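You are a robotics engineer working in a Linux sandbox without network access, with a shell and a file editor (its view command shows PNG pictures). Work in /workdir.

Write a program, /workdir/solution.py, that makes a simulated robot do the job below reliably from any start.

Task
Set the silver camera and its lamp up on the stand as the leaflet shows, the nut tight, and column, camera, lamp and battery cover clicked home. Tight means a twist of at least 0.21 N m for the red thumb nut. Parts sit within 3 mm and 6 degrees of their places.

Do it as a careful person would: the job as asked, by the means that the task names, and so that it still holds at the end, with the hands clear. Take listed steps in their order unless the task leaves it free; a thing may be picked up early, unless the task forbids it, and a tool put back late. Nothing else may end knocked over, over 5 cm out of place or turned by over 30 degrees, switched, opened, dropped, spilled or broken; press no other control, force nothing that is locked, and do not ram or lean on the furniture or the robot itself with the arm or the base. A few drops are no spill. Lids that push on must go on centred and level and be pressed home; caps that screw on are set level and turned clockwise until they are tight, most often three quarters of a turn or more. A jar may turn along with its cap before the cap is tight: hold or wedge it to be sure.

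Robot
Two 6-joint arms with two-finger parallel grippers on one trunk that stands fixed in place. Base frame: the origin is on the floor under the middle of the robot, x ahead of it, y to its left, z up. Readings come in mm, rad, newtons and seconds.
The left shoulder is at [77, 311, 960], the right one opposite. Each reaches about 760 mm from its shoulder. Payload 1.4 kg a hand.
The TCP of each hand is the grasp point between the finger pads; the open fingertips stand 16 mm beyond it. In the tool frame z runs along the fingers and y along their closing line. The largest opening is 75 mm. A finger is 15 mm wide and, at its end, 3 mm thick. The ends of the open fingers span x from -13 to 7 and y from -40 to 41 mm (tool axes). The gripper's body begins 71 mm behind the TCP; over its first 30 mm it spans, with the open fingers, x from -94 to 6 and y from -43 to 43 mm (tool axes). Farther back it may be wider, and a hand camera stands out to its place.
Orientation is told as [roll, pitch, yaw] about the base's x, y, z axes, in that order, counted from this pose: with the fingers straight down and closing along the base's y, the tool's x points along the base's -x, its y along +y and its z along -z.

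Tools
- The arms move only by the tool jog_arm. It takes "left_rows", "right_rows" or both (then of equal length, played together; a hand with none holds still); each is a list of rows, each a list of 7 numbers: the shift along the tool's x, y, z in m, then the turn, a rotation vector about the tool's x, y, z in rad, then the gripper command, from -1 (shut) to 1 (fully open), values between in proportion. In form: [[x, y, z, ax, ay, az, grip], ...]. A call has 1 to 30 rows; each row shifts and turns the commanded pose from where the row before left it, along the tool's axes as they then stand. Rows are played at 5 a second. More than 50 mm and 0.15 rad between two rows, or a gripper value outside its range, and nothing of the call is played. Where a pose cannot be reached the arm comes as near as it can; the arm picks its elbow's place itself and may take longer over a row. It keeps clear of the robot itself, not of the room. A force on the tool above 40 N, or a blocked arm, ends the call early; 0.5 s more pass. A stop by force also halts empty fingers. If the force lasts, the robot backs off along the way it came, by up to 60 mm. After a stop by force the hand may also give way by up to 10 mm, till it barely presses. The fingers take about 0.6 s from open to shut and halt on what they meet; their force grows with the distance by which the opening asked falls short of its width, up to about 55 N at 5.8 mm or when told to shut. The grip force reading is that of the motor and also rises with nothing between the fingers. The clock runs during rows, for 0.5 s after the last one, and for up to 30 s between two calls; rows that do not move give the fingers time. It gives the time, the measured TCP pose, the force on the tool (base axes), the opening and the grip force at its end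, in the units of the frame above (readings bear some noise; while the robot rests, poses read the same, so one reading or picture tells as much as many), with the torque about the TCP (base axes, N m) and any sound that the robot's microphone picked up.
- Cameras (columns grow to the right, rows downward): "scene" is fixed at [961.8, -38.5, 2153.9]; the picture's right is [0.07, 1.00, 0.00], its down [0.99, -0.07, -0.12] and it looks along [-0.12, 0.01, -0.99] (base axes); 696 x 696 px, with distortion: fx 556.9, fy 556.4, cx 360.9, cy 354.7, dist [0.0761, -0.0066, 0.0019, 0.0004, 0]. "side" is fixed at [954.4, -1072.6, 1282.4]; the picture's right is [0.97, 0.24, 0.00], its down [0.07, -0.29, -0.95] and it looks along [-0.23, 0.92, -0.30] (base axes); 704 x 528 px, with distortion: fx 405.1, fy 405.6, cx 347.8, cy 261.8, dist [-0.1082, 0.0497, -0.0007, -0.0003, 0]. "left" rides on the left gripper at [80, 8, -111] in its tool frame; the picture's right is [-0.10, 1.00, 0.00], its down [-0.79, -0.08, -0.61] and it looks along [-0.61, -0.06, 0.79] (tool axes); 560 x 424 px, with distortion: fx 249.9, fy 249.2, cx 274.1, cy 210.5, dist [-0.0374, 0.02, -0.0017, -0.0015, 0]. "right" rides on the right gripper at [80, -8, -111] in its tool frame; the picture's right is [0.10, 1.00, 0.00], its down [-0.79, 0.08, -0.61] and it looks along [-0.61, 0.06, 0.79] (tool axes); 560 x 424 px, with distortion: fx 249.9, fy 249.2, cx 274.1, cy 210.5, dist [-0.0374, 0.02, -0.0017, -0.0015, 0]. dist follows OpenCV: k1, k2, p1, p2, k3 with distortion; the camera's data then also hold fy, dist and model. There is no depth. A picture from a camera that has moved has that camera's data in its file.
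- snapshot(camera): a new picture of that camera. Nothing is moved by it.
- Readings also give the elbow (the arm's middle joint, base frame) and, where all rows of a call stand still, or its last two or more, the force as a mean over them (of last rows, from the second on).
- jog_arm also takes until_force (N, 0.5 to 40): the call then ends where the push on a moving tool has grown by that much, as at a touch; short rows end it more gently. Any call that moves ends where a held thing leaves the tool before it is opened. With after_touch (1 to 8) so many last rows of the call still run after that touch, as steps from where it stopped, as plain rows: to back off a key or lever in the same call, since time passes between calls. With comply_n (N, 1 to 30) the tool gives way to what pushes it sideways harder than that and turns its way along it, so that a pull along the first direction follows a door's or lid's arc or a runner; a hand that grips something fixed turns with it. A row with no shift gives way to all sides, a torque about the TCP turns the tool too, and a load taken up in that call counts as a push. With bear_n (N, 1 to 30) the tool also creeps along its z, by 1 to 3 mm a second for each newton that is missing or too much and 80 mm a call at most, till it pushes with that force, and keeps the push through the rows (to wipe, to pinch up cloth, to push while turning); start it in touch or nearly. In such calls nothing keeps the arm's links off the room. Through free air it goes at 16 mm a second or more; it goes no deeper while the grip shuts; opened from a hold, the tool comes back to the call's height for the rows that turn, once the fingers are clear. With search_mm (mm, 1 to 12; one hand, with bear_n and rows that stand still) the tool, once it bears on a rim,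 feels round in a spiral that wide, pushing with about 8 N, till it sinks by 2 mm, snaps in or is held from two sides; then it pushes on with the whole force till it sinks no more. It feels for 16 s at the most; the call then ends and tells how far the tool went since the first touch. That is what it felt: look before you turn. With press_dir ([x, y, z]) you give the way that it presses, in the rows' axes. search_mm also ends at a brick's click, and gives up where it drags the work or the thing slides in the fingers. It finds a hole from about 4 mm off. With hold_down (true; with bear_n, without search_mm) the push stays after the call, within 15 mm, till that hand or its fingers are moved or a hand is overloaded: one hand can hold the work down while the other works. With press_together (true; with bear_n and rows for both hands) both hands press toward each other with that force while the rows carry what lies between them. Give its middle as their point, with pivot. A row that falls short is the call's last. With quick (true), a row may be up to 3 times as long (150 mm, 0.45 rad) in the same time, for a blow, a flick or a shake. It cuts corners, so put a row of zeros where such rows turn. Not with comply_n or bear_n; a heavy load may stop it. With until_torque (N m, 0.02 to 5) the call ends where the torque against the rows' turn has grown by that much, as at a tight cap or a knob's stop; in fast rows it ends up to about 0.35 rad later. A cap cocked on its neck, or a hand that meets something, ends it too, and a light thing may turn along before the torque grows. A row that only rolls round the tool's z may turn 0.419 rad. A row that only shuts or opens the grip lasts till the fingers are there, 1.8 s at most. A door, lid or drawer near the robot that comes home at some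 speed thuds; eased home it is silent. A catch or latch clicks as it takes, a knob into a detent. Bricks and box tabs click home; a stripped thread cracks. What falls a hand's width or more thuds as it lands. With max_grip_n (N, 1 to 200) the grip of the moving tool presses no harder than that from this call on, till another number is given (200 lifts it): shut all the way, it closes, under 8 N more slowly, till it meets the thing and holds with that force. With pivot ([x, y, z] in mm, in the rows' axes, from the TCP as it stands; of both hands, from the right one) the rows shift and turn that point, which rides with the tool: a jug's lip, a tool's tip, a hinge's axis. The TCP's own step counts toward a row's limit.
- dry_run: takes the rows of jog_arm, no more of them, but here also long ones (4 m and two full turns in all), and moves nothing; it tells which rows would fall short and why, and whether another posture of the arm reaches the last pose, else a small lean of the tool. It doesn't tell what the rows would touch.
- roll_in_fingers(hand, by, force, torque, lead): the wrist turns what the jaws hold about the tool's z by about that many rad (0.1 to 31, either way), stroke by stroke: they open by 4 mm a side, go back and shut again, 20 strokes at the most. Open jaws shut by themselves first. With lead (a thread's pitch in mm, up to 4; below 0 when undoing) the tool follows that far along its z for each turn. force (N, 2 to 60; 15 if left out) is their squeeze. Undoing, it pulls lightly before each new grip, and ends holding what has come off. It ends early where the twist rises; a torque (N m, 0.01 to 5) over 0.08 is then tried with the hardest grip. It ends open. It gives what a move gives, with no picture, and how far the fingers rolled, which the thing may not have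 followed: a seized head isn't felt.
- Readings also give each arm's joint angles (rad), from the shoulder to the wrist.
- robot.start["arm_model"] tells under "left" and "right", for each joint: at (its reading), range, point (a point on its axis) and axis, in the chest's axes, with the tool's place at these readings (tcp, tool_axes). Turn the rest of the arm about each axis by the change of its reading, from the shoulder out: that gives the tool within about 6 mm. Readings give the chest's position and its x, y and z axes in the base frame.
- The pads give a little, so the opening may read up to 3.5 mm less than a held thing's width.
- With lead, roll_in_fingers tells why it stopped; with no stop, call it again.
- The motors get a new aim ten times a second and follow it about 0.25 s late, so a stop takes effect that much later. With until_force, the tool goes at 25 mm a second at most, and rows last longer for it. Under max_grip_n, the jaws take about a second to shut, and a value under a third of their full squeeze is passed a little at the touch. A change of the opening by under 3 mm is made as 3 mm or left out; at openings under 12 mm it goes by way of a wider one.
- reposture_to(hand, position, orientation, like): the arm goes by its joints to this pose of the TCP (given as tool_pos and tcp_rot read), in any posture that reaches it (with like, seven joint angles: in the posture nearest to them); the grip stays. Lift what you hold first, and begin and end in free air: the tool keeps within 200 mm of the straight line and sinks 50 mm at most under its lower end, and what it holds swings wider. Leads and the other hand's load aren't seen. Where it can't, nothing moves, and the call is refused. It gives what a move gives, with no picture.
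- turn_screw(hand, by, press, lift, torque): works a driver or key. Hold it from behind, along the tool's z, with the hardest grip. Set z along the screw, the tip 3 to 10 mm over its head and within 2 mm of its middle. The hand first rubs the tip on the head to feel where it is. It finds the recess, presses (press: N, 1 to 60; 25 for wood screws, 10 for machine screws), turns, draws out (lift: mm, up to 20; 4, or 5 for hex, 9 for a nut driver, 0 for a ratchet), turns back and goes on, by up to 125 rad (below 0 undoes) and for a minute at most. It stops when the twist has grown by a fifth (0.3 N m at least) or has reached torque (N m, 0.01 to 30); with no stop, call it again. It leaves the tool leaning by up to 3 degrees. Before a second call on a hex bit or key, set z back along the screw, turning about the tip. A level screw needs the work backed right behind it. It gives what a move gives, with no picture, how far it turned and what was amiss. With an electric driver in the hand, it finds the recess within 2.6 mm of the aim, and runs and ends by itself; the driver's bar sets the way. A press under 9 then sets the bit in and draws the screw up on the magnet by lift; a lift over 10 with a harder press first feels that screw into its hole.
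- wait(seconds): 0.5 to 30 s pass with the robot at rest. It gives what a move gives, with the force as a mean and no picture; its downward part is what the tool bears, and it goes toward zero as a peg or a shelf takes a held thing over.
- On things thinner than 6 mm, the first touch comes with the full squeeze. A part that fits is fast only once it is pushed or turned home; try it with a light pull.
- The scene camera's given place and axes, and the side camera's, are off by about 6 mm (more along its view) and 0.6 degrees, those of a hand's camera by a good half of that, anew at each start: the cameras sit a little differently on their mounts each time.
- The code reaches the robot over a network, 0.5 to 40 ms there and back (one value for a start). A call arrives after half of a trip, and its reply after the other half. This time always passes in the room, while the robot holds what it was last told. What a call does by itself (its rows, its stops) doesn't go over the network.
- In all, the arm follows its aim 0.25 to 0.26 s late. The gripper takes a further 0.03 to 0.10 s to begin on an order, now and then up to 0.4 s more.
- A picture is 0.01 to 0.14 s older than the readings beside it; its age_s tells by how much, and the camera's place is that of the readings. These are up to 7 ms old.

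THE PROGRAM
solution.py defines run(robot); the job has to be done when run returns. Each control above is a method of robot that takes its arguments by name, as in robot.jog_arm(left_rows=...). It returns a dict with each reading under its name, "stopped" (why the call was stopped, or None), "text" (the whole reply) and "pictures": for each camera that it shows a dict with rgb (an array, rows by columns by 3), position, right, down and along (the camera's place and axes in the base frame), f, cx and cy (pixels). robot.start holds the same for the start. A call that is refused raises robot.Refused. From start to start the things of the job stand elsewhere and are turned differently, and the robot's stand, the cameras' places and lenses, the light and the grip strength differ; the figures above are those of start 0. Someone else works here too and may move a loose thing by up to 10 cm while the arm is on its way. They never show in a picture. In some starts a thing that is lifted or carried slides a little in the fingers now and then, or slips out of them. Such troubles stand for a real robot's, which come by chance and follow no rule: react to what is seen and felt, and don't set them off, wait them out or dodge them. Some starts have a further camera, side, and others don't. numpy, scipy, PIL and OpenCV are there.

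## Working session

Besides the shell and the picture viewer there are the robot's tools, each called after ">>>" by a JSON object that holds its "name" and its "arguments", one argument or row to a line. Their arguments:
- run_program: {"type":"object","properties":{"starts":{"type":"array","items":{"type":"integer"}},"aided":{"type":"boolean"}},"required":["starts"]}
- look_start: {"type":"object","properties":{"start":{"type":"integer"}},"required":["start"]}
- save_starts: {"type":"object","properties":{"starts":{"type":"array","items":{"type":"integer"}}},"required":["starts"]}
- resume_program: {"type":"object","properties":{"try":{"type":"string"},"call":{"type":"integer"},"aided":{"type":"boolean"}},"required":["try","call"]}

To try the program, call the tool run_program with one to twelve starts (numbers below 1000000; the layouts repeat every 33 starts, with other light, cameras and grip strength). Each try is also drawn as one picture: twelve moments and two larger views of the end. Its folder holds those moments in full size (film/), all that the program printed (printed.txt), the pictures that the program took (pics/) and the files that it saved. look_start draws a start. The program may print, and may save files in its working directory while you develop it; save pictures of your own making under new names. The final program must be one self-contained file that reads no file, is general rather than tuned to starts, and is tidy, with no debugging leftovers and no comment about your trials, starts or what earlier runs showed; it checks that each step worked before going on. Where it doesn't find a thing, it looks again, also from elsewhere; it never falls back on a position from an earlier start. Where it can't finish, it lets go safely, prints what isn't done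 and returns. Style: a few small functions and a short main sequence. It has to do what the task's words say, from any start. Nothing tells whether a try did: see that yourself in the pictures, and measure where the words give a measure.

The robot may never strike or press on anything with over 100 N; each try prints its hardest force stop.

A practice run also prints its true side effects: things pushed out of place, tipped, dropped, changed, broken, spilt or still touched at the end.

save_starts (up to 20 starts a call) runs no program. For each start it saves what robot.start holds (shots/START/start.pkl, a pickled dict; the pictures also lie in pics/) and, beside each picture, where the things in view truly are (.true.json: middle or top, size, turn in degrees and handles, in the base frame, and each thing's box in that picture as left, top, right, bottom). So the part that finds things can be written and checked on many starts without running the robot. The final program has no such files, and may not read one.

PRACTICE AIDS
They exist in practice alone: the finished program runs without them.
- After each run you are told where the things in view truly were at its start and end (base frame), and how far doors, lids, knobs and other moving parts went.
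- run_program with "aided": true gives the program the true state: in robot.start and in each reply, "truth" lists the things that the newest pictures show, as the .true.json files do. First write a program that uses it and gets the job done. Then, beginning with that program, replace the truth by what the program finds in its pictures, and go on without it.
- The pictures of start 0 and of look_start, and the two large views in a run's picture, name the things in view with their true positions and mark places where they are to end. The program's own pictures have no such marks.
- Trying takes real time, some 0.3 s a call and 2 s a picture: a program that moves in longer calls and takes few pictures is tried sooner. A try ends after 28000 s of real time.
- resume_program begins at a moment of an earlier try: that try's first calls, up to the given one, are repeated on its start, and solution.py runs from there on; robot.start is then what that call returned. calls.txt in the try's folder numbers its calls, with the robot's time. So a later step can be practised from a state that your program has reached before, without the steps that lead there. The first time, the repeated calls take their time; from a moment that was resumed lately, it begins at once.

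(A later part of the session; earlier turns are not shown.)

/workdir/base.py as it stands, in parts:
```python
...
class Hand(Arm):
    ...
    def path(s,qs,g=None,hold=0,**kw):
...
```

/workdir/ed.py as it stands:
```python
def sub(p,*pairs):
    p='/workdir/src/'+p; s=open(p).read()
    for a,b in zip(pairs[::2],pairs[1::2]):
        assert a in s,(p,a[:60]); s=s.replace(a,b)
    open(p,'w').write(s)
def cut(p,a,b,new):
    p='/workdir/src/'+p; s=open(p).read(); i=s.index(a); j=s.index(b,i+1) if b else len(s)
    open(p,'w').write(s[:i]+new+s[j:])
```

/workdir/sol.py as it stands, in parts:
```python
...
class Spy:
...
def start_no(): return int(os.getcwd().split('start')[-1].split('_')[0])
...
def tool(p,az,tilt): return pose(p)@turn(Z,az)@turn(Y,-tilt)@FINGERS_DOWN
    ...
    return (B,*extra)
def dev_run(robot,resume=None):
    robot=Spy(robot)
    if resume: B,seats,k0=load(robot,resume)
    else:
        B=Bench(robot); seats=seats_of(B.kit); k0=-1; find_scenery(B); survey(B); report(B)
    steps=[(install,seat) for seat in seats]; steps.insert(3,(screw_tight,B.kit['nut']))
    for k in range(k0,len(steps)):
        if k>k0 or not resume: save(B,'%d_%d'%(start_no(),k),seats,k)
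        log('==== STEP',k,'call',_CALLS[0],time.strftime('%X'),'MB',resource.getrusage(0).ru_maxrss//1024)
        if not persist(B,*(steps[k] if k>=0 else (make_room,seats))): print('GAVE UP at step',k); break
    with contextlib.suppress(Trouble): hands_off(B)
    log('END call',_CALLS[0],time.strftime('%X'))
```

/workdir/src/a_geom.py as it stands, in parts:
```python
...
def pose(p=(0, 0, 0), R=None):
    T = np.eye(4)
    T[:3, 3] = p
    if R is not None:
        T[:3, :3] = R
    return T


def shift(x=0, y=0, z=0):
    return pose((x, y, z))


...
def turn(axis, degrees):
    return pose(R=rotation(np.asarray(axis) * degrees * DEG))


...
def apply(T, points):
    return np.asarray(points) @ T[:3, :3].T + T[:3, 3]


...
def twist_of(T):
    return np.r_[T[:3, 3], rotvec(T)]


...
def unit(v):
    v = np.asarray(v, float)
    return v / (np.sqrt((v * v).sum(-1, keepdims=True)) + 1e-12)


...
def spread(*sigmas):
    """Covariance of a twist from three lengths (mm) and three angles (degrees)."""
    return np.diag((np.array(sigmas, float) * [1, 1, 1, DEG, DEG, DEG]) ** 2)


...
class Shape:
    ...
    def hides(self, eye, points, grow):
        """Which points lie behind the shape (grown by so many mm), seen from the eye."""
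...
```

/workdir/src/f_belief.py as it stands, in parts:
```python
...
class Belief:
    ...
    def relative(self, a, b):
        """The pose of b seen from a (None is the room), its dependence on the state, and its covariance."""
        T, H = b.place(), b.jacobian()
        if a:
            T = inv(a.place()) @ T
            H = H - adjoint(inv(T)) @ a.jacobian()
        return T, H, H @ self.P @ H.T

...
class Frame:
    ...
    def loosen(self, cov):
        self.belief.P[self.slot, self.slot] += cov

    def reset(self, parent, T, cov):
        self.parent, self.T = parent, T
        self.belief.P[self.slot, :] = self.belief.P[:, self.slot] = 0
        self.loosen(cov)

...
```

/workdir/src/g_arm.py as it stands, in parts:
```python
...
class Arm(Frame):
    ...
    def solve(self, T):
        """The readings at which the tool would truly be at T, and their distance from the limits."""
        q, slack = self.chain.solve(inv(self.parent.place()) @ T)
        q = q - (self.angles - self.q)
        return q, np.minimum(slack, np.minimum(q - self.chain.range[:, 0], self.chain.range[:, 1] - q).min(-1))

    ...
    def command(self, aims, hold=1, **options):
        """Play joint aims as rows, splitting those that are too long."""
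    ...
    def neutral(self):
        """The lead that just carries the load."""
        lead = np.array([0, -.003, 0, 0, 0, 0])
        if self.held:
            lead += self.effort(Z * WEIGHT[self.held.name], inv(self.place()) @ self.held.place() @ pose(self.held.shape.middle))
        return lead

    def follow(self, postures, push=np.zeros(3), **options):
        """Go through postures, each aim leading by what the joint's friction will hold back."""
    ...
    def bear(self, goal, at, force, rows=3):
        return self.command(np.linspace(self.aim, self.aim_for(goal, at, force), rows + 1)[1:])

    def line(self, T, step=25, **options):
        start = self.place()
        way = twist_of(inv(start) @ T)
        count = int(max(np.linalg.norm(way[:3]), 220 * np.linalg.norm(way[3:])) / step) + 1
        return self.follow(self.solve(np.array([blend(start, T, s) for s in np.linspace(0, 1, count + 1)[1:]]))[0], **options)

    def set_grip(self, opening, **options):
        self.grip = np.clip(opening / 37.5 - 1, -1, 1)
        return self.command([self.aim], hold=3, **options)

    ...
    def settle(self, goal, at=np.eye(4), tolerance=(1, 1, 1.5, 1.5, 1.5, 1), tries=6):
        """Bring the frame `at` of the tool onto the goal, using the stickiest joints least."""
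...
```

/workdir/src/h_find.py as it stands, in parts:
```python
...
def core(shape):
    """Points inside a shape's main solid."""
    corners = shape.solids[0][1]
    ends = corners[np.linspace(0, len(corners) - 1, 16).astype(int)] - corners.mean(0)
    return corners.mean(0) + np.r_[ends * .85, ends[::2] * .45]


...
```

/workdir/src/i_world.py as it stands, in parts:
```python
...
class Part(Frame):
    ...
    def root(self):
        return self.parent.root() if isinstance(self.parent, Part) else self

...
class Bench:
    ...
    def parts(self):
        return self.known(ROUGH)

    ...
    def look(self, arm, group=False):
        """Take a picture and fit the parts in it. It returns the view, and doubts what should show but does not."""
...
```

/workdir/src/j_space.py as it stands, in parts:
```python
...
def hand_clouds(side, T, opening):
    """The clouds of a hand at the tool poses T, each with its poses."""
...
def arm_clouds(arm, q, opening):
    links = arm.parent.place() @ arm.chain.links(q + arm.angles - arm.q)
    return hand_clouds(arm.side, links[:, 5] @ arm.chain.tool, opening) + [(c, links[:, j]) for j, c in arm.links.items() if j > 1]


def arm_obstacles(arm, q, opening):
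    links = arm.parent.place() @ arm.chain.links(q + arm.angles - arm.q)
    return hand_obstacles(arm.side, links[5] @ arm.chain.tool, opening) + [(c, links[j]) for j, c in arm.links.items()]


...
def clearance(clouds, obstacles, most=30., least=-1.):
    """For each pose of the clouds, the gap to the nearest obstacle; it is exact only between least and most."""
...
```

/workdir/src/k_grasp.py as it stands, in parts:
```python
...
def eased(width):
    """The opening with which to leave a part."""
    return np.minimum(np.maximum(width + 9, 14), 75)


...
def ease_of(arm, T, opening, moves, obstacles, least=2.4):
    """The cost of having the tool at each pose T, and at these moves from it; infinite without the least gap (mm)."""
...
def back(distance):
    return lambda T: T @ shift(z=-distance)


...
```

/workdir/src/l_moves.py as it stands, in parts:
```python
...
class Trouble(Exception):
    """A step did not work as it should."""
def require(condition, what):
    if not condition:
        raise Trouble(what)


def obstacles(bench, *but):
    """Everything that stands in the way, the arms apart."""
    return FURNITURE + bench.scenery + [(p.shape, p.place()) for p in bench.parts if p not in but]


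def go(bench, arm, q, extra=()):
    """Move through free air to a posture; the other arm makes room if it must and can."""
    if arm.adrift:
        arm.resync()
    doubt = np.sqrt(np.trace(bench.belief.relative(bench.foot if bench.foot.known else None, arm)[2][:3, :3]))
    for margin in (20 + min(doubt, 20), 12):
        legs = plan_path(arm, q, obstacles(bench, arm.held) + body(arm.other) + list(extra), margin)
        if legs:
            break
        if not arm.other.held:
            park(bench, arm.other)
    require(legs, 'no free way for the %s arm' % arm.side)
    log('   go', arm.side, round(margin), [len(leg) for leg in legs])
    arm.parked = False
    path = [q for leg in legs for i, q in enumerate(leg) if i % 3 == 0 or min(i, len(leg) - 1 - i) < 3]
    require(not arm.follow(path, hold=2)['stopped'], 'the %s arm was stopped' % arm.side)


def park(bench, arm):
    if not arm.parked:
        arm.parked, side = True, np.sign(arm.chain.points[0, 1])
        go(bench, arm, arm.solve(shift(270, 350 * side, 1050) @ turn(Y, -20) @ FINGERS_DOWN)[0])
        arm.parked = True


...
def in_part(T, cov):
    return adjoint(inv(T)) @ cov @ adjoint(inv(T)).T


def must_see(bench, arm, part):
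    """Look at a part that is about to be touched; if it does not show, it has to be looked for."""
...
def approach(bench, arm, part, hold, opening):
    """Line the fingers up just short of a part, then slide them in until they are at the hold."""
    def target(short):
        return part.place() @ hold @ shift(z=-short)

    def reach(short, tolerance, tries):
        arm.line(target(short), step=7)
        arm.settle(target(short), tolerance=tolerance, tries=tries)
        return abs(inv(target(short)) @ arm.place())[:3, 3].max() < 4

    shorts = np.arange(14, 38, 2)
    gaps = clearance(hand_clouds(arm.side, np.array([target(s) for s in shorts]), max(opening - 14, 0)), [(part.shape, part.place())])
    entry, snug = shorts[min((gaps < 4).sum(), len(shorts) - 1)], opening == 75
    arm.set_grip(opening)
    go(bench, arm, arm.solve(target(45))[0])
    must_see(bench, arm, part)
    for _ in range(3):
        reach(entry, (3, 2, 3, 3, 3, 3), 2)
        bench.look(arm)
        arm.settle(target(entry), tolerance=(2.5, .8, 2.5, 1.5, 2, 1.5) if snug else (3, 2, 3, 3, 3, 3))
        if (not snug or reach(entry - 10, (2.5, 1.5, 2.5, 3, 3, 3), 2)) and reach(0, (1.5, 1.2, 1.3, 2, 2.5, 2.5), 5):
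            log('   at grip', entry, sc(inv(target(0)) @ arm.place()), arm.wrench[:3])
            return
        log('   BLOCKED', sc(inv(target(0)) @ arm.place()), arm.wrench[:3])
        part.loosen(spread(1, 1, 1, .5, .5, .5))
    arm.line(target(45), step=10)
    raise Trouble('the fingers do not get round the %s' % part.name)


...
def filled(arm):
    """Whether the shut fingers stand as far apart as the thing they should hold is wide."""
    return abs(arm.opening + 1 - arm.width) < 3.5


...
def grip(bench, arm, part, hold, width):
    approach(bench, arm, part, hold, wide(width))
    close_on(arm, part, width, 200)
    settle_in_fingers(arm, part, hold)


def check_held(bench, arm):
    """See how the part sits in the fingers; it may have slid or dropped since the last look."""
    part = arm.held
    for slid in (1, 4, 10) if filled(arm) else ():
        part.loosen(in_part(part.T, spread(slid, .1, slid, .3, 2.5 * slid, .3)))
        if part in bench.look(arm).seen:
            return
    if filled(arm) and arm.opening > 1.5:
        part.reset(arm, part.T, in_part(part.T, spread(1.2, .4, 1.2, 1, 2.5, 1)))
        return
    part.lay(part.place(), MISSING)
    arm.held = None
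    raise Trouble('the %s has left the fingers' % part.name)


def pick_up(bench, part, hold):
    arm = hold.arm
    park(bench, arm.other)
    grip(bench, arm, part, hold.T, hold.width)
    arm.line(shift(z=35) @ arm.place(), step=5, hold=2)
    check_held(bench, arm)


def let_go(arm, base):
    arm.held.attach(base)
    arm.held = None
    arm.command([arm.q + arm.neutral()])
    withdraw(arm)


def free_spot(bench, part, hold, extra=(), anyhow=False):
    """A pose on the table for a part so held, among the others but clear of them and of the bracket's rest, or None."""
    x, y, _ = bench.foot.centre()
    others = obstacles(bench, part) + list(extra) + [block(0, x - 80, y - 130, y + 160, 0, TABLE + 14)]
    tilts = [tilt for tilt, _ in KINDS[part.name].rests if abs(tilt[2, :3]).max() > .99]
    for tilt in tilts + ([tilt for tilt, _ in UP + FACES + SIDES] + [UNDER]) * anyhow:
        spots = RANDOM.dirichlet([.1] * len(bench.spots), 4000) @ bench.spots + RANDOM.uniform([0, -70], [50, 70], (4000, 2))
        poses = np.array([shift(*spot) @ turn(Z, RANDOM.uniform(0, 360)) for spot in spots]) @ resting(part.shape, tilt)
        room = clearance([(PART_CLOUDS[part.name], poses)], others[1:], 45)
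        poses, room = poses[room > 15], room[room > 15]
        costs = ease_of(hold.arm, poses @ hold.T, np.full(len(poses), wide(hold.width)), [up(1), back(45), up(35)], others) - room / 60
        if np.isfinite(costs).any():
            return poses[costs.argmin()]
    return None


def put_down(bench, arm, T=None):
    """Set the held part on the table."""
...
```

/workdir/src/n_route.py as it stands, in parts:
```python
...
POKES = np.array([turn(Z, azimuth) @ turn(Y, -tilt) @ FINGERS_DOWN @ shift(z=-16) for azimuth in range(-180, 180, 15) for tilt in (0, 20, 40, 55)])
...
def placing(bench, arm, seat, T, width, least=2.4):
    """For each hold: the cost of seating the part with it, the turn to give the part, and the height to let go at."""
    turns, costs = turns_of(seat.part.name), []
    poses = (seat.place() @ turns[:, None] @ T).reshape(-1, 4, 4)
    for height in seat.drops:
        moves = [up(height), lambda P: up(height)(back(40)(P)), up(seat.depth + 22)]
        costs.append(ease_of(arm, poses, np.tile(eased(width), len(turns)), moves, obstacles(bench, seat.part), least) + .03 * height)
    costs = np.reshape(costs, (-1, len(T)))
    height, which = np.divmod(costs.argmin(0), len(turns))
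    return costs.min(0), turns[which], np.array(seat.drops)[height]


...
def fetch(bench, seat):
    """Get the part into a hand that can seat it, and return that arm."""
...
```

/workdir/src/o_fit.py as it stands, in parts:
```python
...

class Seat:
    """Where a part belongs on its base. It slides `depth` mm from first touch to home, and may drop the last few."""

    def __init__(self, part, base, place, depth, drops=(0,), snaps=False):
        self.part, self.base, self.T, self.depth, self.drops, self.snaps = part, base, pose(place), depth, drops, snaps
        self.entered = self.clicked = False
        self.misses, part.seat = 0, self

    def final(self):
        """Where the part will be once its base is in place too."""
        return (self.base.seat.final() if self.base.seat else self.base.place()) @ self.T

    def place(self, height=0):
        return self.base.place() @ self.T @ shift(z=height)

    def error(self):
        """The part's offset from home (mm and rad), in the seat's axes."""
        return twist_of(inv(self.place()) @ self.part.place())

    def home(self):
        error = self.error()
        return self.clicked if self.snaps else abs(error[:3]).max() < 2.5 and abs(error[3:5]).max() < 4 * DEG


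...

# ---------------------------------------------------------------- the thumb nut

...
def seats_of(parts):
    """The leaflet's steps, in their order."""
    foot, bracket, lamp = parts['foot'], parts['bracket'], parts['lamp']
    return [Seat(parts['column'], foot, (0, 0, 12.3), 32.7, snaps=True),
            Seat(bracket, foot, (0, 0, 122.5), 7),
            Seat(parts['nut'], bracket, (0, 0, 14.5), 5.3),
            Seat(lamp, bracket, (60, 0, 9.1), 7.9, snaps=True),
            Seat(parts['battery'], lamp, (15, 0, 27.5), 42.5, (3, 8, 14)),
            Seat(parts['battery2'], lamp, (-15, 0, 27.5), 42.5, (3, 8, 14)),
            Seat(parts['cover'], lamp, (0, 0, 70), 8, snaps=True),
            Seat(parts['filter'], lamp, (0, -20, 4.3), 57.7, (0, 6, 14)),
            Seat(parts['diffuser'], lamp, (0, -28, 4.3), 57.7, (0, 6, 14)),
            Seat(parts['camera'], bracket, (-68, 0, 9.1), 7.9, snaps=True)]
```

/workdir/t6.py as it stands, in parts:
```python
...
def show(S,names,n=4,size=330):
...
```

```bash
cd /workdir; cat > solution.py <<'E'
import sol
from sol import *
def run(robot):
    robot=Spy(robot); B=Bench(robot); sol.debug_picture=lambda *a:None
    rng=np.random.default_rng(start_no()); lg=sol.log; sol.log=lambda *a:None
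    res={}
    for n in range(6):
        arm=B.arms[n%2]; sg=1 if arm is B.left else -1
        while True:
            T=tool([rng.uniform(330,450),sg*rng.uniform(120,250),rng.uniform(1020,1060)],rng.uniform(-60,60),rng.uniform(10,85))
            q,s=arm.solve(T)
            if s>.2: break
        at=shift(z=15); arm.parked=False
        arm.follow(np.linspace(arm.q,q,14)[1:]); G=T@at
        q0=arm.q.copy(); L={}
        for way in (1,-1):
            arm.command(np.linspace(arm.aim,q0+arm.neutral()+way*(arm.lag+.012),4)[1:]); L[way]=arm.aim-arm.q
        lag=(L[1]-L[-1])/2; mid=(L[1]+L[-1])/2-arm.neutral()
        lg('pose',n,'lag/model',lag/arm.lag,'mid',mid*1000)
        for rep in range(3):
          for m in 'abcd':
            arm.line(shift(*rng.normal(size=2)*2,8)@T,step=6); arm.settle(G,at)
            p0=(arm.place()@at)[:3,3]
            def cal(goal,extra=0):
                qq=arm.solve(goal@inv(at))[0]
                arm.command(np.linspace(arm.aim,qq+(lag+extra)*np.tanh((qq-arm.q)/.001)+mid+arm.neutral(),4)[1:])
            if m=='a': arm.bear(shift(z=-5)@G,at,-Z)
            if m=='b': arm.bear(shift(z=-5)@G,at,0*Z)
            if m=='c': cal(shift(z=-5)@G)
            if m=='d': cal(shift(z=-2.5)@G); cal(shift(z=-5)@G)
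            e=(arm.place()@at)[:3,3]-G[:3,3]+5*Z
            res.setdefault(m,[]).append([np.hypot(*e[:2]),e[2],np.hypot(*(p0-G[:3,3])[:2])])
        park(B,arm)
    for m in res:
        r=np.array(res[m]); lg(m,'lat rms %.2f max %.2f  z mean %.2f sd %.2f  start %.2f'%(np.sqrt((r[:,0]**2).mean()),r[:,0].max(),r[:,1].mean(),r[:,1].std(),np.sqrt((r[:,2]**2).mean())))
E
echo ok
```

```text
ok
```

>>> {"name": "run_program", "arguments": {
  "starts": [48,57]
}}

```text
start 48: the program crashed; ended at 0 s after 0 calls; force stops 0; side effects: none; picture: runs/042_start48/film.png
truly, at the start (base frame, mm): photo stand foot middle [418.0, -65.0, 782.0], turned -71.0 degrees; camera bracket middle [251.0, 52.0, 777.0], turned 92.0 degrees; green battery middle [479.0, -192.0, 785.0], turned 91.0 degrees; green battery middle [244.0, -262.0, 785.0], turned -58.0 degrees; amber filter middle [320.0, -303.0, 807.0], turned -84.0 degrees; white diffuser middle [332.0, -393.0, 816.0], turned -84.0 degrees; square column middle [399.0, -280.0, 831.0], turned -84.0 degrees; red thumb nut middle [480.0, -287.0, 768.0], turned -87.0 degrees; silver camera middle [471.0, 105.0, 790.0], turned -98.0 degrees; black photo lamp middle [336.0, 100.0, 784.0], turned -155.0 degrees; blue battery cover middle [244.0, 248.0, 766.0], turned -100.0 degrees; bracket rest middle [291.0, -90.0, 767.0], turned -90.0 degrees; camera parts holder middle [361.0, -344.0, 771.0], turned -84.0 degrees; glass cake dome middle [670.0, -230.0, 862.0], turned 0.0 degrees; photo stand leaflet middle [505.0, 378.0, 893.0], turned -48.0 degrees; blue washing bowl middle [440.0, -580.0, 801.0], turned 0.0 degrees
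truly, at the end (base frame, mm): photo stand foot middle [418.0, -65.0, 782.0], turned -71.0 degrees; camera bracket middle [251.0, 52.0, 777.0], turned 92.0 degrees; green battery middle [479.0, -192.0, 785.0], turned 91.0 degrees; green battery middle [244.0, -262.0, 785.0], turned -58.0 degrees; amber filter middle [320.0, -303.0, 807.0], turned -84.0 degrees; white diffuser middle [332.0, -393.0, 816.0], turned -84.0 degrees; square column middle [399.0, -280.0, 831.0], turned -84.0 degrees; red thumb nut middle [480.0, -287.0, 768.0], turned -87.0 degrees; silver camera middle [471.0, 105.0, 790.0], turned -98.0 degrees; black photo lamp middle [336.0, 100.0, 784.0], turned -155.0 degrees; blue battery cover middle [244.0, 248.0, 766.0], turned -100.0 degrees; bracket rest middle [291.0, -90.0, 767.0], turned -90.0 degrees; camera parts holder middle [361.0, -344.0, 771.0], turned -84.0 degrees; glass cake dome middle [670.0, -230.0, 862.0], turned 0.0 degrees; photo stand leaflet middle [505.0, 378.0, 893.0], turned -48.0 degrees; blue washing bowl middle [440.0, -580.0, 801.0], turned 0.0 degrees
Traceback (most recent call last):
  File "solution.py", line 1, in <module>
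    import sol
ModuleNotFoundError: No module named 'sol'

start 57: the program crashed; ended at 0 s after 0 calls; force stops 0; side effects: none; picture: runs/042_start57/film.png
truly, at the start (base frame, mm): photo stand foot middle [492.0, -65.0, 782.0], turned -87.0 degrees; camera bracket middle [339.0, -8.0, 768.0], turned -95.0 degrees; green battery middle [362.0, -338.0, 785.0], turned 162.0 degrees; green battery middle [592.0, -212.0, 785.0], turned 169.0 degrees; amber filter middle [425.0, -259.0, 807.0], turned -91.0 degrees; white diffuser middle [427.0, -349.0, 816.0], turned -91.0 degrees; square column middle [507.0, -245.0, 831.0], turned -91.0 degrees; red thumb nut middle [585.0, -161.0, 768.0], turned -2.0 degrees; silver camera middle [538.0, 103.0, 782.0], turned -14.0 degrees; black photo lamp middle [380.0, 183.0, 795.0], turned -94.0 degrees; blue battery cover middle [362.0, 270.0, 766.0], turned -111.0 degrees; bracket rest middle [374.0, -47.0, 767.0], turned -100.0 degrees; blue washing bowl middle [540.0, -530.0, 801.0], turned 0.0 degrees; camera parts holder middle [461.0, -304.0, 771.0], turned -91.0 degrees
truly, at the end (base frame, mm): photo stand foot middle [492.0, -65.0, 782.0], turned -87.0 degrees; camera bracket middle [339.0, -8.0, 768.0], turned -95.0 degrees; green battery middle [362.0, -338.0, 785.0], turned 162.0 degrees; green battery middle [592.0, -212.0, 785.0], turned 169.0 degrees; amber filter middle [425.0, -259.0, 807.0], turned -91.0 degrees; white diffuser middle [427.0, -349.0, 816.0], turned -91.0 degrees; square column middle [507.0, -245.0, 831.0], turned -91.0 degrees; red thumb nut middle [585.0, -161.0, 768.0], turned -2.0 degrees; silver camera middle [538.0, 103.0, 782.0], turned -14.0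 degrees; black photo lamp middle [380.0, 183.0, 795.0], turned -94.0 degrees; blue battery cover middle [362.0, 270.0, 766.0], turned -111.0 degrees; bracket rest middle [374.0, -47.0, 767.0], turned -100.0 degrees; blue washing bowl middle [540.0, -530.0, 801.0], turned 0.0 degrees; camera parts holder middle [461.0, -304.0, 771.0], turned -91.0 degrees
Traceback (most recent call last):
  File "solution.py", line 1, in <module>
    import sol
ModuleNotFoundError: No module named 'sol'
```

```bash
cd /workdir; sed -i '1i import sys; sys.path.insert(0,"/workdir")' solution.py; cat > stub.sh <<'E'
#!/bin/bash
# stub.sh [checkpoint] : development stub
printf 'import sys; sys.path.insert(0,"/workdir")\nimport sol\ndef run(robot): sol.dev_run(robot,%s,%s)\n' "${1:-None}" "${2:-99}" > /workdir/solution.py
E
chmod +x stub.sh; sed -i 's/def dev_run(robot,resume=None):/def dev_run(robot,resume=None,last=99):/; s/for k in range(k0,len(steps)):/for k in range(k0,min(len(steps),last+1)):/' sol.py
```

```text
(no output)
```

>>> {"name": "run_program", "arguments": {
  "starts": [48]
}}

```text
start 48: the program ran to its end; ended at 483 s after 408 calls; force stops 0; side effects: none; picture: runs/043_start48/film.png
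truly, at the start (base frame, mm): photo stand foot middle [418.0, -65.0, 782.0], turned -71.0 degrees; camera bracket middle [251.0, 52.0, 777.0], turned 92.0 degrees; green battery middle [479.0, -192.0, 785.0], turned 91.0 degrees; green battery middle [244.0, -262.0, 785.0], turned -58.0 degrees; amber filter middle [320.0, -303.0, 807.0], turned -84.0 degrees; white diffuser middle [332.0, -393.0, 816.0], turned -84.0 degrees; square column middle [399.0, -280.0, 831.0], turned -84.0 degrees; red thumb nut middle [480.0, -287.0, 768.0], turned -87.0 degrees; silver camera middle [471.0, 105.0, 790.0], turned -98.0 degrees; black photo lamp middle [336.0, 100.0, 784.0], turned -155.0 degrees; blue battery cover middle [244.0, 248.0, 766.0], turned -100.0 degrees; bracket rest middle [291.0, -90.0, 767.0], turned -90.0 degrees; camera parts holder middle [361.0, -344.0, 771.0], turned -84.0 degrees; glass cake dome middle [670.0, -230.0, 862.0], turned 0.0 degrees; photo stand leaflet middle [505.0, 378.0, 893.0], turned -48.0 degrees; blue washing bowl middle [440.0, -580.0, 801.0], turned 0.0 degrees
truly, at the end (base frame, mm): photo stand foot middle [418.0, -65.0, 782.0], turned -71.0 degrees; camera bracket middle [251.0, 52.0, 777.0], turned 92.0 degrees; green battery middle [479.0, -192.0, 785.0], turned 91.0 degrees; green battery middle [244.0, -262.0, 785.0], turned -58.0 degrees; amber filter middle [320.0, -303.0, 807.0], turned -84.0 degrees; white diffuser middle [332.0, -393.0, 816.0], turned -84.0 degrees; square column middle [399.0, -280.0, 831.0], turned -84.0 degrees; red thumb nut middle [480.0, -287.0, 768.0], turned -87.0 degrees; silver camera middle [471.0, 105.0, 790.0], turned -98.0 degrees; black photo lamp middle [336.0, 100.0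, 784.0], turned -155.0 degrees; blue battery cover middle [244.0, 248.0, 766.0], turned -100.0 degrees; camera parts holder middle [361.0, -344.0, 771.0], turned -84.0 degrees; photo stand leaflet middle [505.0, 378.0, 893.0], turned -48.0 degrees; blue washing bowl middle [440.0, -580.0, 801.0], turned 0.0 degrees; bracket rest middle [291.0, -90.0, 767.0], turned -90.0 degrees
```

```bash
cd /workdir; cat runs/043*/log.txt | cut -c1-150
```

```text
pose 0 lag/model [0.4 0.8 1.0 1.2 1.1 0.8] mid [2.0 4.0 -4.5 3.6 2.4 3.7]
pose 1 lag/model [1.0 1.1 0.8 1.0 1.1 1.1] mid [-0.3 2.1 -3.5 -0.0 -0.8 -1.8]
pose 2 lag/model [0.8 0.9 1.1 1.0 1.3 1.1] mid [0.5 4.4 -2.3 -1.2 -2.3 -2.5]
pose 3 lag/model [0.7 0.8 1.1 1.0 0.8 1.3] mid [2.2 0.4 -6.9 8.0 -0.9 3.1]
pose 4 lag/model [0.8 0.8 0.9 1.2 1.0 0.9] mid [-0.3 2.2 -1.9 -2.7 0.3 -3.3]
pose 5 lag/model [1.0 0.7 0.9 1.2 1.0 1.1] mid [3.2 0.6 -11.6 14.9 2.9 5.7]
a lat rms 2.79 max 5.19  z mean -4.75 sd 2.74  start 0.88
b lat rms 1.25 max 2.36  z mean -0.21 sd 1.15  start 0.71
c lat rms 1.28 max 2.38  z mean 0.94 sd 2.32  start 0.74
d lat rms 1.38 max 2.21  z mean 1.43 sd 1.78  start 0.73
```

```bash
cd /workdir; sed -n '/STEP 8 /,/STEP 9 /p' runs/041_start48/log.txt | grep -v "group\|fit [^f]\|fit foot\|   go " | cut -c1-140 | head -50
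```

```text
==== STEP 8 call 699 19:00:33 MB 514
ROUTE filter 1.43 right 21 [0.0 3.0 73.0] [0.0 0.4 -0.9]
   fit filter True q 0.63 n 116 s 1.8 [-0.287 0.158 0.218 -0.132 -0.034 0.016]
  pic o106 call 703
     settled 2 [0.6 1.3 -3.3 -0.8 -0.3 0.2]
   fit filter True q 0.43 n 131 s 0.7 [-0.173 0.026 0.034 0.019 0.014 0.046]
  pic o107 call 707
     settled 4 [2.8 1.0 1.3 -0.8 -0.3 0.1]
     settled 5 [-3.1 -0.1 -0.9 -0.3 -0.7 -0.1]
   at grip 22 [3.1 0.1 0.9 0.3 0.7 0.1] [2.9 -0.9 -0.3]
   gripped filter 20.9 56.8 [2.8 -1.2 0.3]
   fit filter True q 0.70 n 149 s 1.1 [-0.6 1.0 -0.6 0.3 0.3 0.9]
  pic o108 call 721
   fit filter True q 0.64 n 131 s 0.6 [0.026 0.087 -0.150 0.029 -0.023 0.109]
  pic o109 call 723
   fit filter True q 0.65 n 130 s 0.3 [0.051 0.020 -0.098 0.022 -0.032 0.100]
  pic o110 call 724
     settled 6 [-0.2 10.3 -10.4 1.5 -1.0 0.1]
   fit filter False q 0.10 n 149 s 0.9 [-0.008 0.043 0.177 -0.082 0.005 0.002]
  pic o111 call 732
     settled 6 [-1.6 -0.3 1.7 0.8 -0.0 -0.1]
  hover [1.6 0.3 60.0 -0.8 0.0 0.1]
  feel 0 [2.1 9.1 61.1 0.8 -0.2 -0.3] [0.6 0.7 2.1]
     settled 6 [1.4 -1.8 0.9 -0.2 0.5 -0.2]
   fit filter False q 0.11 n 150 s 0.4 [-0.000 -0.061 -0.077 0.005 0.012 -0.019]
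  pic o112 call 747
     settled 6 [-1.2 -0.5 14.5 2.1 1.6 0.1]
  hover [1.6 0.0 47.2 -2.1 -1.6 -0.1]
  feel 0 [7.2 8.0 48.6 -1.1 -1.4 -0.8] [1.8 2.5 0.6]
  slide [7.2 8.0 48.6 -1.1 -1.4 -0.8] [1.8 2.5 0.6]
  slide [3.6 12.1 37.4 0.0 -0.8 -0.6] [4.1 2.2 2.4]
  slide [6.3 6.4 21.9 -1.0 -1.2 -0.7] [2.9 1.9 1.6]
  slide [2.7 15.6 16.5 1.1 -0.4 -0.7] [2.4 2.4 4.8]
  slide [2.7 16.2 16.2 1.2 -0.3 -0.7] [4.3 2.0 5.0]
  slide [2.3 16.1 16.2 1.3 -0.4 -0.6] [2.8 3.3 4.0]
  slide [2.3 16.3 16.2 1.3 -0.3 -0.6] [4.9 2.0 4.1]
  slide [2.9 17.1 16.0 1.5 -0.3 -0.8] [3.7 1.9 4.1]
  slide [2.4 17.6 16.0 1.6 -0.3 -0.7] [3.3 0.6 4.4]
  [765] jog_arm ['heard: thud, thud']
   fit filter False q 0.23 n 132 s 2.0 [0.1 0.2 3.2 -1.1 0.2 0.2]
  pic o113 call 767
  seated filter False [0.000 0.000 0.000 0.000 0.000 0.000]
   fit filter False q 0.26 n 157 s 1.3 [0.1 -0.0 8.9 -0.6 0.2 0.0]
  pic o114 call 768
  seated filter False [0.0 0.0 15.9 0.0 0.0 0.0]
TROUBLE the filter is not seen in its place call 768
  pic o115 call 772
   judge filter 1 best 0 7/0.30 [350.1 -124.5 895.7]
CHECKPOINT 041_48_9 call 772
==== STEP 9 call 772 19:01:37 MB 514
```

```bash
cd /workdir; cat > /tmp/e.py <<'E'
import sys; sys.path.insert(0,'/workdir')
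from ed import *
cut('o_fit.py','class Seat:','# ---------------------------------------------------------------- the thumb nut','''WATCHES = np.array([turn(Z, azimuth) @ turn(Y, -tilt) @ FINGERS_DOWN @ turn(Z, roll) @ shift(z=-away) for azimuth, tilt, roll, away in
                    itertools.product(range(-180, 180, 15), (45, 60, 75, 90, 105), (-60, 0, 60), (105, 150, 210))])


class Seat:
    """Where a part belongs on its base, and three heights over it: clear of everything, first touch, and for letting go."""

    def __init__(self, part, base, place, clear, depth, drops=(0,), snaps=False):
        self.part, self.base, self.T, self.clear, self.depth, self.drops, self.snaps = part, base, pose(place), clear, depth, drops, snaps
        self.entered = self.clicked = False
        self.tries, part.seat = 0, self

    def final(self):
        """Where the part will be once its base is in place too."""
        return (self.base.seat.final() if self.base.seat else self.base.place()) @ self.T

    def place(self, height=0):
        return self.base.place() @ self.T @ shift(z=height)

    def error(self):
        """The part's offset from home (mm and rad), in the seat's axes."""
        return twist_of(inv(self.place()) @ self.part.place())

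    def height(self):
        return self.error()[2]

    def astray(self):
        return np.hypot(*self.error()[:2])

    def home(self):
        return self.clicked if self.snaps else self.astray() < 3.5 and self.height() < 3 and abs(self.error()[3:5]).max() < 5 * DEG


def share_seen(points, eyes, others):
    """For each eye, the share of the points that nothing hides from it."""
    seen = np.ones((len(points), len(eyes)), bool)
    for (row, point), (shape, T) in itertools.product(zip(seen, points), others):
        row[row] = ~shape.hides(apply(inv(T), point), apply(inv(T), eyes[row]), 0)
    return seen.mean(0)


def watch(bench, arm, seat, tools):
    """Bring a free hand to where its camera sees the seat from another side, clear of the other hand at these tool poses."""
    worker, hover = arm.other, seat.place(seat.depth + 3)
    target, busy = hover[:3, 3], [arm_obstacles(worker, worker.solve(T)[0], eased(worker.width)) for T in tools]
    q, slack = arm.solve(pose(target) @ WATCHES)
    ok = slack > .12
    ok[ok] = clearance(arm_clouds(arm, q[ok], arm.opening), obstacles(bench) + sum(busy, []), 46, 45) > 45
    if ok.any():
        eyes = (pose(target) @ WATCHES[ok] @ arm.camera.T)[:, :3, 3]
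        stand = [p for p in bench.parts if p.root() is bench.foot and p is not seat.part]
        near = np.concatenate([apply(p.place(), PART_CLOUDS[p.name].points) for p in stand])
        near = near[np.argsort(np.linalg.norm(near - target, axis=1))[:180:12]]
        seen = (share_seen(apply(hover, core(seat.part.shape)), eyes, busy[0] + [(p.shape, p.place()) for p in stand])
                * share_seen(near, eyes, busy[0] + [(seat.part.shape, hover)]))
        across = np.linalg.norm(np.cross(unit(eyes - target), unit(apply(tools[0], worker.camera.T[:3, 3]) - target)), axis=1)
        gain = (seen + .05) * (across + .3) / np.linalg.norm(eyes - target, axis=1) * RANDOM.uniform(.8, 1, len(eyes))
        log('  watch', ok.sum(), 'seen %.2f across %.2f' % (seen[gain.argmax()], across[gain.argmax()]), eyes[gain.argmax()] - target)
        with contextlib.suppress(Trouble):
            go(bench, arm, q[ok][gain.argmax()], sum(busy, []), alone=True)
            bench.look(arm, True)


def line_up(bench, arm, seat, height, slid):
    """Bring the held part to a height over its seat; where it may have slid in the fingers, both cameras look at it."""
    part = seat.part
    arm.line(seat.place(height) @ inv(part.T), step=6)
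    arm.settle(seat.place(height), part.T, tries=4)
    if slid:
        if not arm.other.parked:
            part.loosen(sliding(part, slid))
            bench.look(arm.other)
        check_held(bench, arm, .3)
        require(bench.foot.known == SURE, 'the foot is not where it was')
        arm.settle(seat.place(height), part.T)
    log('  lined', height, sc(inv(seat.place()) @ part.place()), np.sqrt(bench.belief.relative(seat.base, part)[2].diagonal()[:3]))
    return seat.astray() < 3 and abs(seat.height() - height) < 4


def guide_in(bench, arm, seat, doubt):
    """Lower the held part onto its seat, at first without pushing, then nudge it toward the middle; tell whether it sank in."""
    part, mouth, aside = seat.part, seat.depth, np.r_[RANDOM.uniform(-doubt, doubt, 2), 0]
    for height in np.linspace(seat.height(), mouth + 3, int(abs(seat.height() - mouth - 3) / 15) + 2)[1:]:
        if not line_up(bench, arm, seat, height, (height < mouth + 4) * (1 + 2 * doubt)):
            return False
    arm.settle(seat.place(mouth + 2) @ pose(aside), part.T, tolerance=(.5, .5, 1.2, 1.2, 1.2, 1))
    for height in np.arange(mouth - 1, max(mouth - 12, -2), -2.5):
        arm.bear(seat.place(height) @ pose(aside), part.T, 0 * Z)
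        log('  lower', sc(inv(seat.place()) @ part.place()), arm.wrench[:3])
        if seat.height() > height + 3:
            break
    for k, side_force in enumerate((0, 1.5, 2, 0, 2, 2.5)):
        if seat.height() < mouth - 3 or seat.astray() > 4:
            break
        if k == 3:
            bench.look(arm.other)
            bench.look(arm)
        error = seat.error()
        push = unit(aside - error[:3] * [1, 1, 0]) * side_force - 4 * Z
        arm.bear(seat.place(error[2] - 2) @ shift(*error[:2] * (k == 0)), part.T, seat.place()[:3, :3] @ push, rows=2)
        log('  feel', k, sc(inv(seat.place()) @ part.place()), arm.wrench[:3])
    return seat.height() < mouth - 3 and seat.astray() < 4


def slide_down(arm, seat, height):
    """Let the part run down its guide under a light push, as far as it will; tell whether it kept to the guide."""
    for force in (3, 3, 3, 3, 3, 4, 5, 6, 7):
        left = seat.height() - height
        log('  slide', sc(inv(seat.place()) @ seat.part.place()), arm.wrench[:3])
        if left < 1.5 or seat.astray() > 7:
            break
        arm.bear(seat.place(height + max(left - 10, 0)), seat.part.T, -Z * force * (left < 30 or force > 3), rows=3)
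    return seat.astray() < 7


def press(arm, at, forces):
    """Push down with each force in turn, easing off in between, until something clicks."""
    for force in forces:
        rest, effort = arm.q + arm.neutral(), arm.effort(-Z * force, at)
        effort += np.clip(effort, -arm.lag, arm.lag)
        if arm.clicked or arm.command(rest + np.outer([.2, .4, .6, .8, 1, 1, .8, .6, .4, .2, .05], effort))['stopped']:
            break
        log('  press', force, arm.wrench[:3], sc(inv(arm.held.seat.place()) @ arm.held.place()) if arm.held else '')
    return arm.clicked


def check_seated(bench, arm, seat):
    """See how the part sits on its base. Unless it has clicked or is all but hidden in its bore, it has to show."""
    part, left = seat.part, max(seat.height(), 6)
    bench.foot.loosen(ON_TABLE)
    for height, doubt in ((0, 2), (left, left / 2))[:2 - seat.clicked]:
        part.reset(seat.base, seat.T @ shift(z=height), spread(.8, .8, doubt, 1, 1, 2))
        part.known = SURE
        seen = [part in bench.look(eye).seen for eye in (arm.other, arm) if not eye.parked]
        log('  seated', part.name, seen, sc(inv(seat.place()) @ part.place()))
        if any(seen):
            return
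    part.reset(seat.base, seat.T, spread(.4, .4, 2, 1, 1, 1))
    if not seat.clicked and part.name != 'battery':
        part.known = ROUGH
        raise Trouble('the %s is not seen in its place' % part.name)


def insert(bench, arm, seat, drop):
    """Try a few times to get the held part all the way in; tell whether it is in its guide at least."""
    forces = (18, 23, 27, 31) if seat.snaps and arm.width != LENS else ()
    inside = arm.clicked = False
    for attempt in range(4):
        inside = guide_in(bench, arm, seat, .35 * attempt) and slide_down(arm, seat, drop + 3 * seat.snaps)
        if arm.clicked or inside and (not forces or press(arm, seat.part.T, forces[:2 + attempt])):
            return True
    return inside


def put_in(bench, arm, seat):
    """Carry the held part to its seat, guide it in and let go."""
    part = seat.part
    cost, which, drop = (a[0] for a in placing(bench, arm, seat, inv(part.T)[None], np.array([arm.width]), 0))
    require(np.isfinite(cost), 'the %s is held awkwardly' % part.name)
    seat.T, seat.entered = seat.T @ which, False
    park(bench, arm.other)
    go(bench, arm, arm.solve(seat.place(seat.clear) @ inv(part.T))[0])
    must_see(bench, arm, seat.base)
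    tool = seat.place(drop) @ inv(part.T)
    watch(bench, arm.other, seat, [up(seat.depth + 3 - drop)(tool), back(45)(tool), up(seat.clear - drop)(tool)])
    try:
        require(line_up(bench, arm, seat, seat.clear, 3) and insert(bench, arm, seat, drop) and filled(arm), 'the %s does not go in' % part.name)
    except Trouble:
        if arm.held:
            arm.line(up(seat.clear - seat.height())(arm.place()), step=6)
            if seat.tries % 2 == 0 and filled(arm):
                put_down(bench, arm)
        raise
    seat.entered, seat.clicked = True, seat.snaps and arm.clicked
    let_go(arm, seat.base)
    check_seated(bench, arm, seat)


def tamp(bench, seat):
    """Press on top of a part that sits in its seat but is not home, with the tips of the shut fingers."""
    part, tip = seat.part, shift(z=16)
    top = part.shape.corners[abs(part.shape.corners[:, 0]) < 30, 2].max(initial=part.shape.solids[0][1][:, 2].max())
    tools = pose(apply(part.place(), Z * (top + 7))) @ POKES
    costs = [ease_of(arm, tools, np.zeros(len(tools)), [back(0), back(45)], obstacles(bench)) + tools[:, 2, 2] for arm in bench.arms]
    require(np.isfinite(costs).any(), 'no way to press on the %s' % part.name)
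    side, best = np.unravel_index(np.argmin(costs), np.shape(costs))
    arm, hold = bench.arms[side], inv(part.place()) @ tools[best]
    park(bench, arm.other)
    approach(bench, arm, part, hold, 0)
    spot = arm.place() @ tip
    for depth in np.arange(4, 11 + seat.height(), 4):
        arm.bear(shift(z=-depth) @ spot, tip, 0 * Z)
    arm.clicked = False
    seat.clicked = press(arm, tip, (18, 23, 27, 31, 34) if seat.snaps else (6,)) and seat.snaps
    arm.line(shift(z=8) @ arm.place() @ shift(z=-40), step=8, hold=2)
    check_seated(bench, arm, seat)


def install(bench, seat):
    """Do one step of the leaflet, or what is left of it. A part that will not go home is pressed on and set in afresh by turns."""
    part, seat.tries = seat.part, seat.tries + 1
    require(bench.foot.known == SURE, 'the foot is not found')
    if seat.entered and part.known == MISSING:
        arm = bench.arms[seat.tries % 2]
        park(bench, arm.other)
        watch(bench, arm, seat, [arm.other.place()])
        check_seated(bench, arm, seat)
    require(part.known == SURE, 'the %s is not found' % part.name)
    if part.parent is not seat.base or not seat.home() and seat.tries % 2 == 0:
        put_in(bench, fetch(bench, seat), seat)
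    if not seat.home():
        tamp(bench, seat)
    require(seat.home(), 'the %s is not home' % part.name)
    part.reset(seat.base, seat.T, spread(.2, .2, .2, .2, .2, .5))


''')
cut('o_fit.py',"    return [Seat(parts['column']",None,'''    return [Seat(parts['column'], foot, (0, 0, 12.3), 54, 32.7, snaps=True),
            Seat(bracket, foot, (0, 0, 122.5), 39, 7),
            Seat(parts['nut'], bracket, (0, 0, 14.5), 27, 5.3),
            Seat(lamp, bracket, (60, 0, 9.1), 32, 7.9, snaps=True),
            Seat(parts['battery'], lamp, (15, 0, 27.5), 64, 42.5, (3, 8, 14)),
            Seat(parts['battery2'], lamp, (-15, 0, 27.5), 64, 42.5, (3, 8, 14)),
            Seat(parts['cover'], lamp, (0, 0, 70), 28, 8, snaps=True),
            Seat(parts['filter'], lamp, (0, -20, 4.3), 95, 57.7, (0, 6, 14)),
            Seat(parts['diffuser'], lamp, (0, -28, 4.3), 99, 57.7, (0, 6, 14)),
            Seat(parts['camera'], bracket, (-68, 0, 9.1), 33, 7.9, snaps=True)]
''')
sub('n_route.py','up(seat.depth + 22)','up(seat.clear)')
sub('l_moves.py','''def go(bench, arm, q, extra=()):
    """Move through free air to a posture; the other arm makes room if it must and can."""''','''def go(bench, arm, q, extra=(), alone=False):
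    """Move through free air to a posture; the other arm makes room if it must and may."""''',
'if not arm.other.held:','if not (alone or arm.other.held):',
'''def check_held(bench, arm):''','''def sliding(part, slid):
    """The spread of a part that may have slid by about so many mm between the pads."""
    return in_part(part.T, spread(slid, .1, slid, .3, 2.5 * slid, .3))


def check_held(bench, arm, least=1):''',
'''    for slid in (1, 4, 10) if filled(arm) else ():
        part.loosen(in_part(part.T, spread(slid, .1, slid, .3, 2.5 * slid, .3)))''','''    for slid in (least, 4, 10) if filled(arm) else ():
        part.loosen(sliding(part, slid))''',
'''    arm.set_grip(opening)
    go(''','''    sweep = np.linspace(arm.opening, opening, 8)
    if clearance(hand_clouds(arm.side, np.tile(arm.place(), (8, 1, 1)), sweep), obstacles(bench)).min() < 6:
        park(bench, arm)
    arm.set_grip(opening)
    go(''',
'''    grip(bench, arm, part, hold.T, hold.width)
    arm.line(shift(z=35) @ arm.place(), step=5, hold=2)''','''    lift = part.seat.clear if part.parent is part.seat.base else 35
    grip(bench, arm, part, hold.T, hold.width)
    arm.line(shift(z=lift) @ arm.place(), step=5, hold=2)''',
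'''    for tilt in tilts + ([tilt for tilt, _ in UP + FACES + SIDES] + [UNDER]) * anyhow:
''','''    tilts += [tilt for tilt, _ in UP + FACES + SIDES + [(UNDER, 0)] if anyhow and np.ptp(apply(tilt, part.shape.corners)[:, 2]) < 75]
    for tilt in tilts:
''')
E
python /tmp/e.py; ./stub.sh
```

```text
(no output)
```

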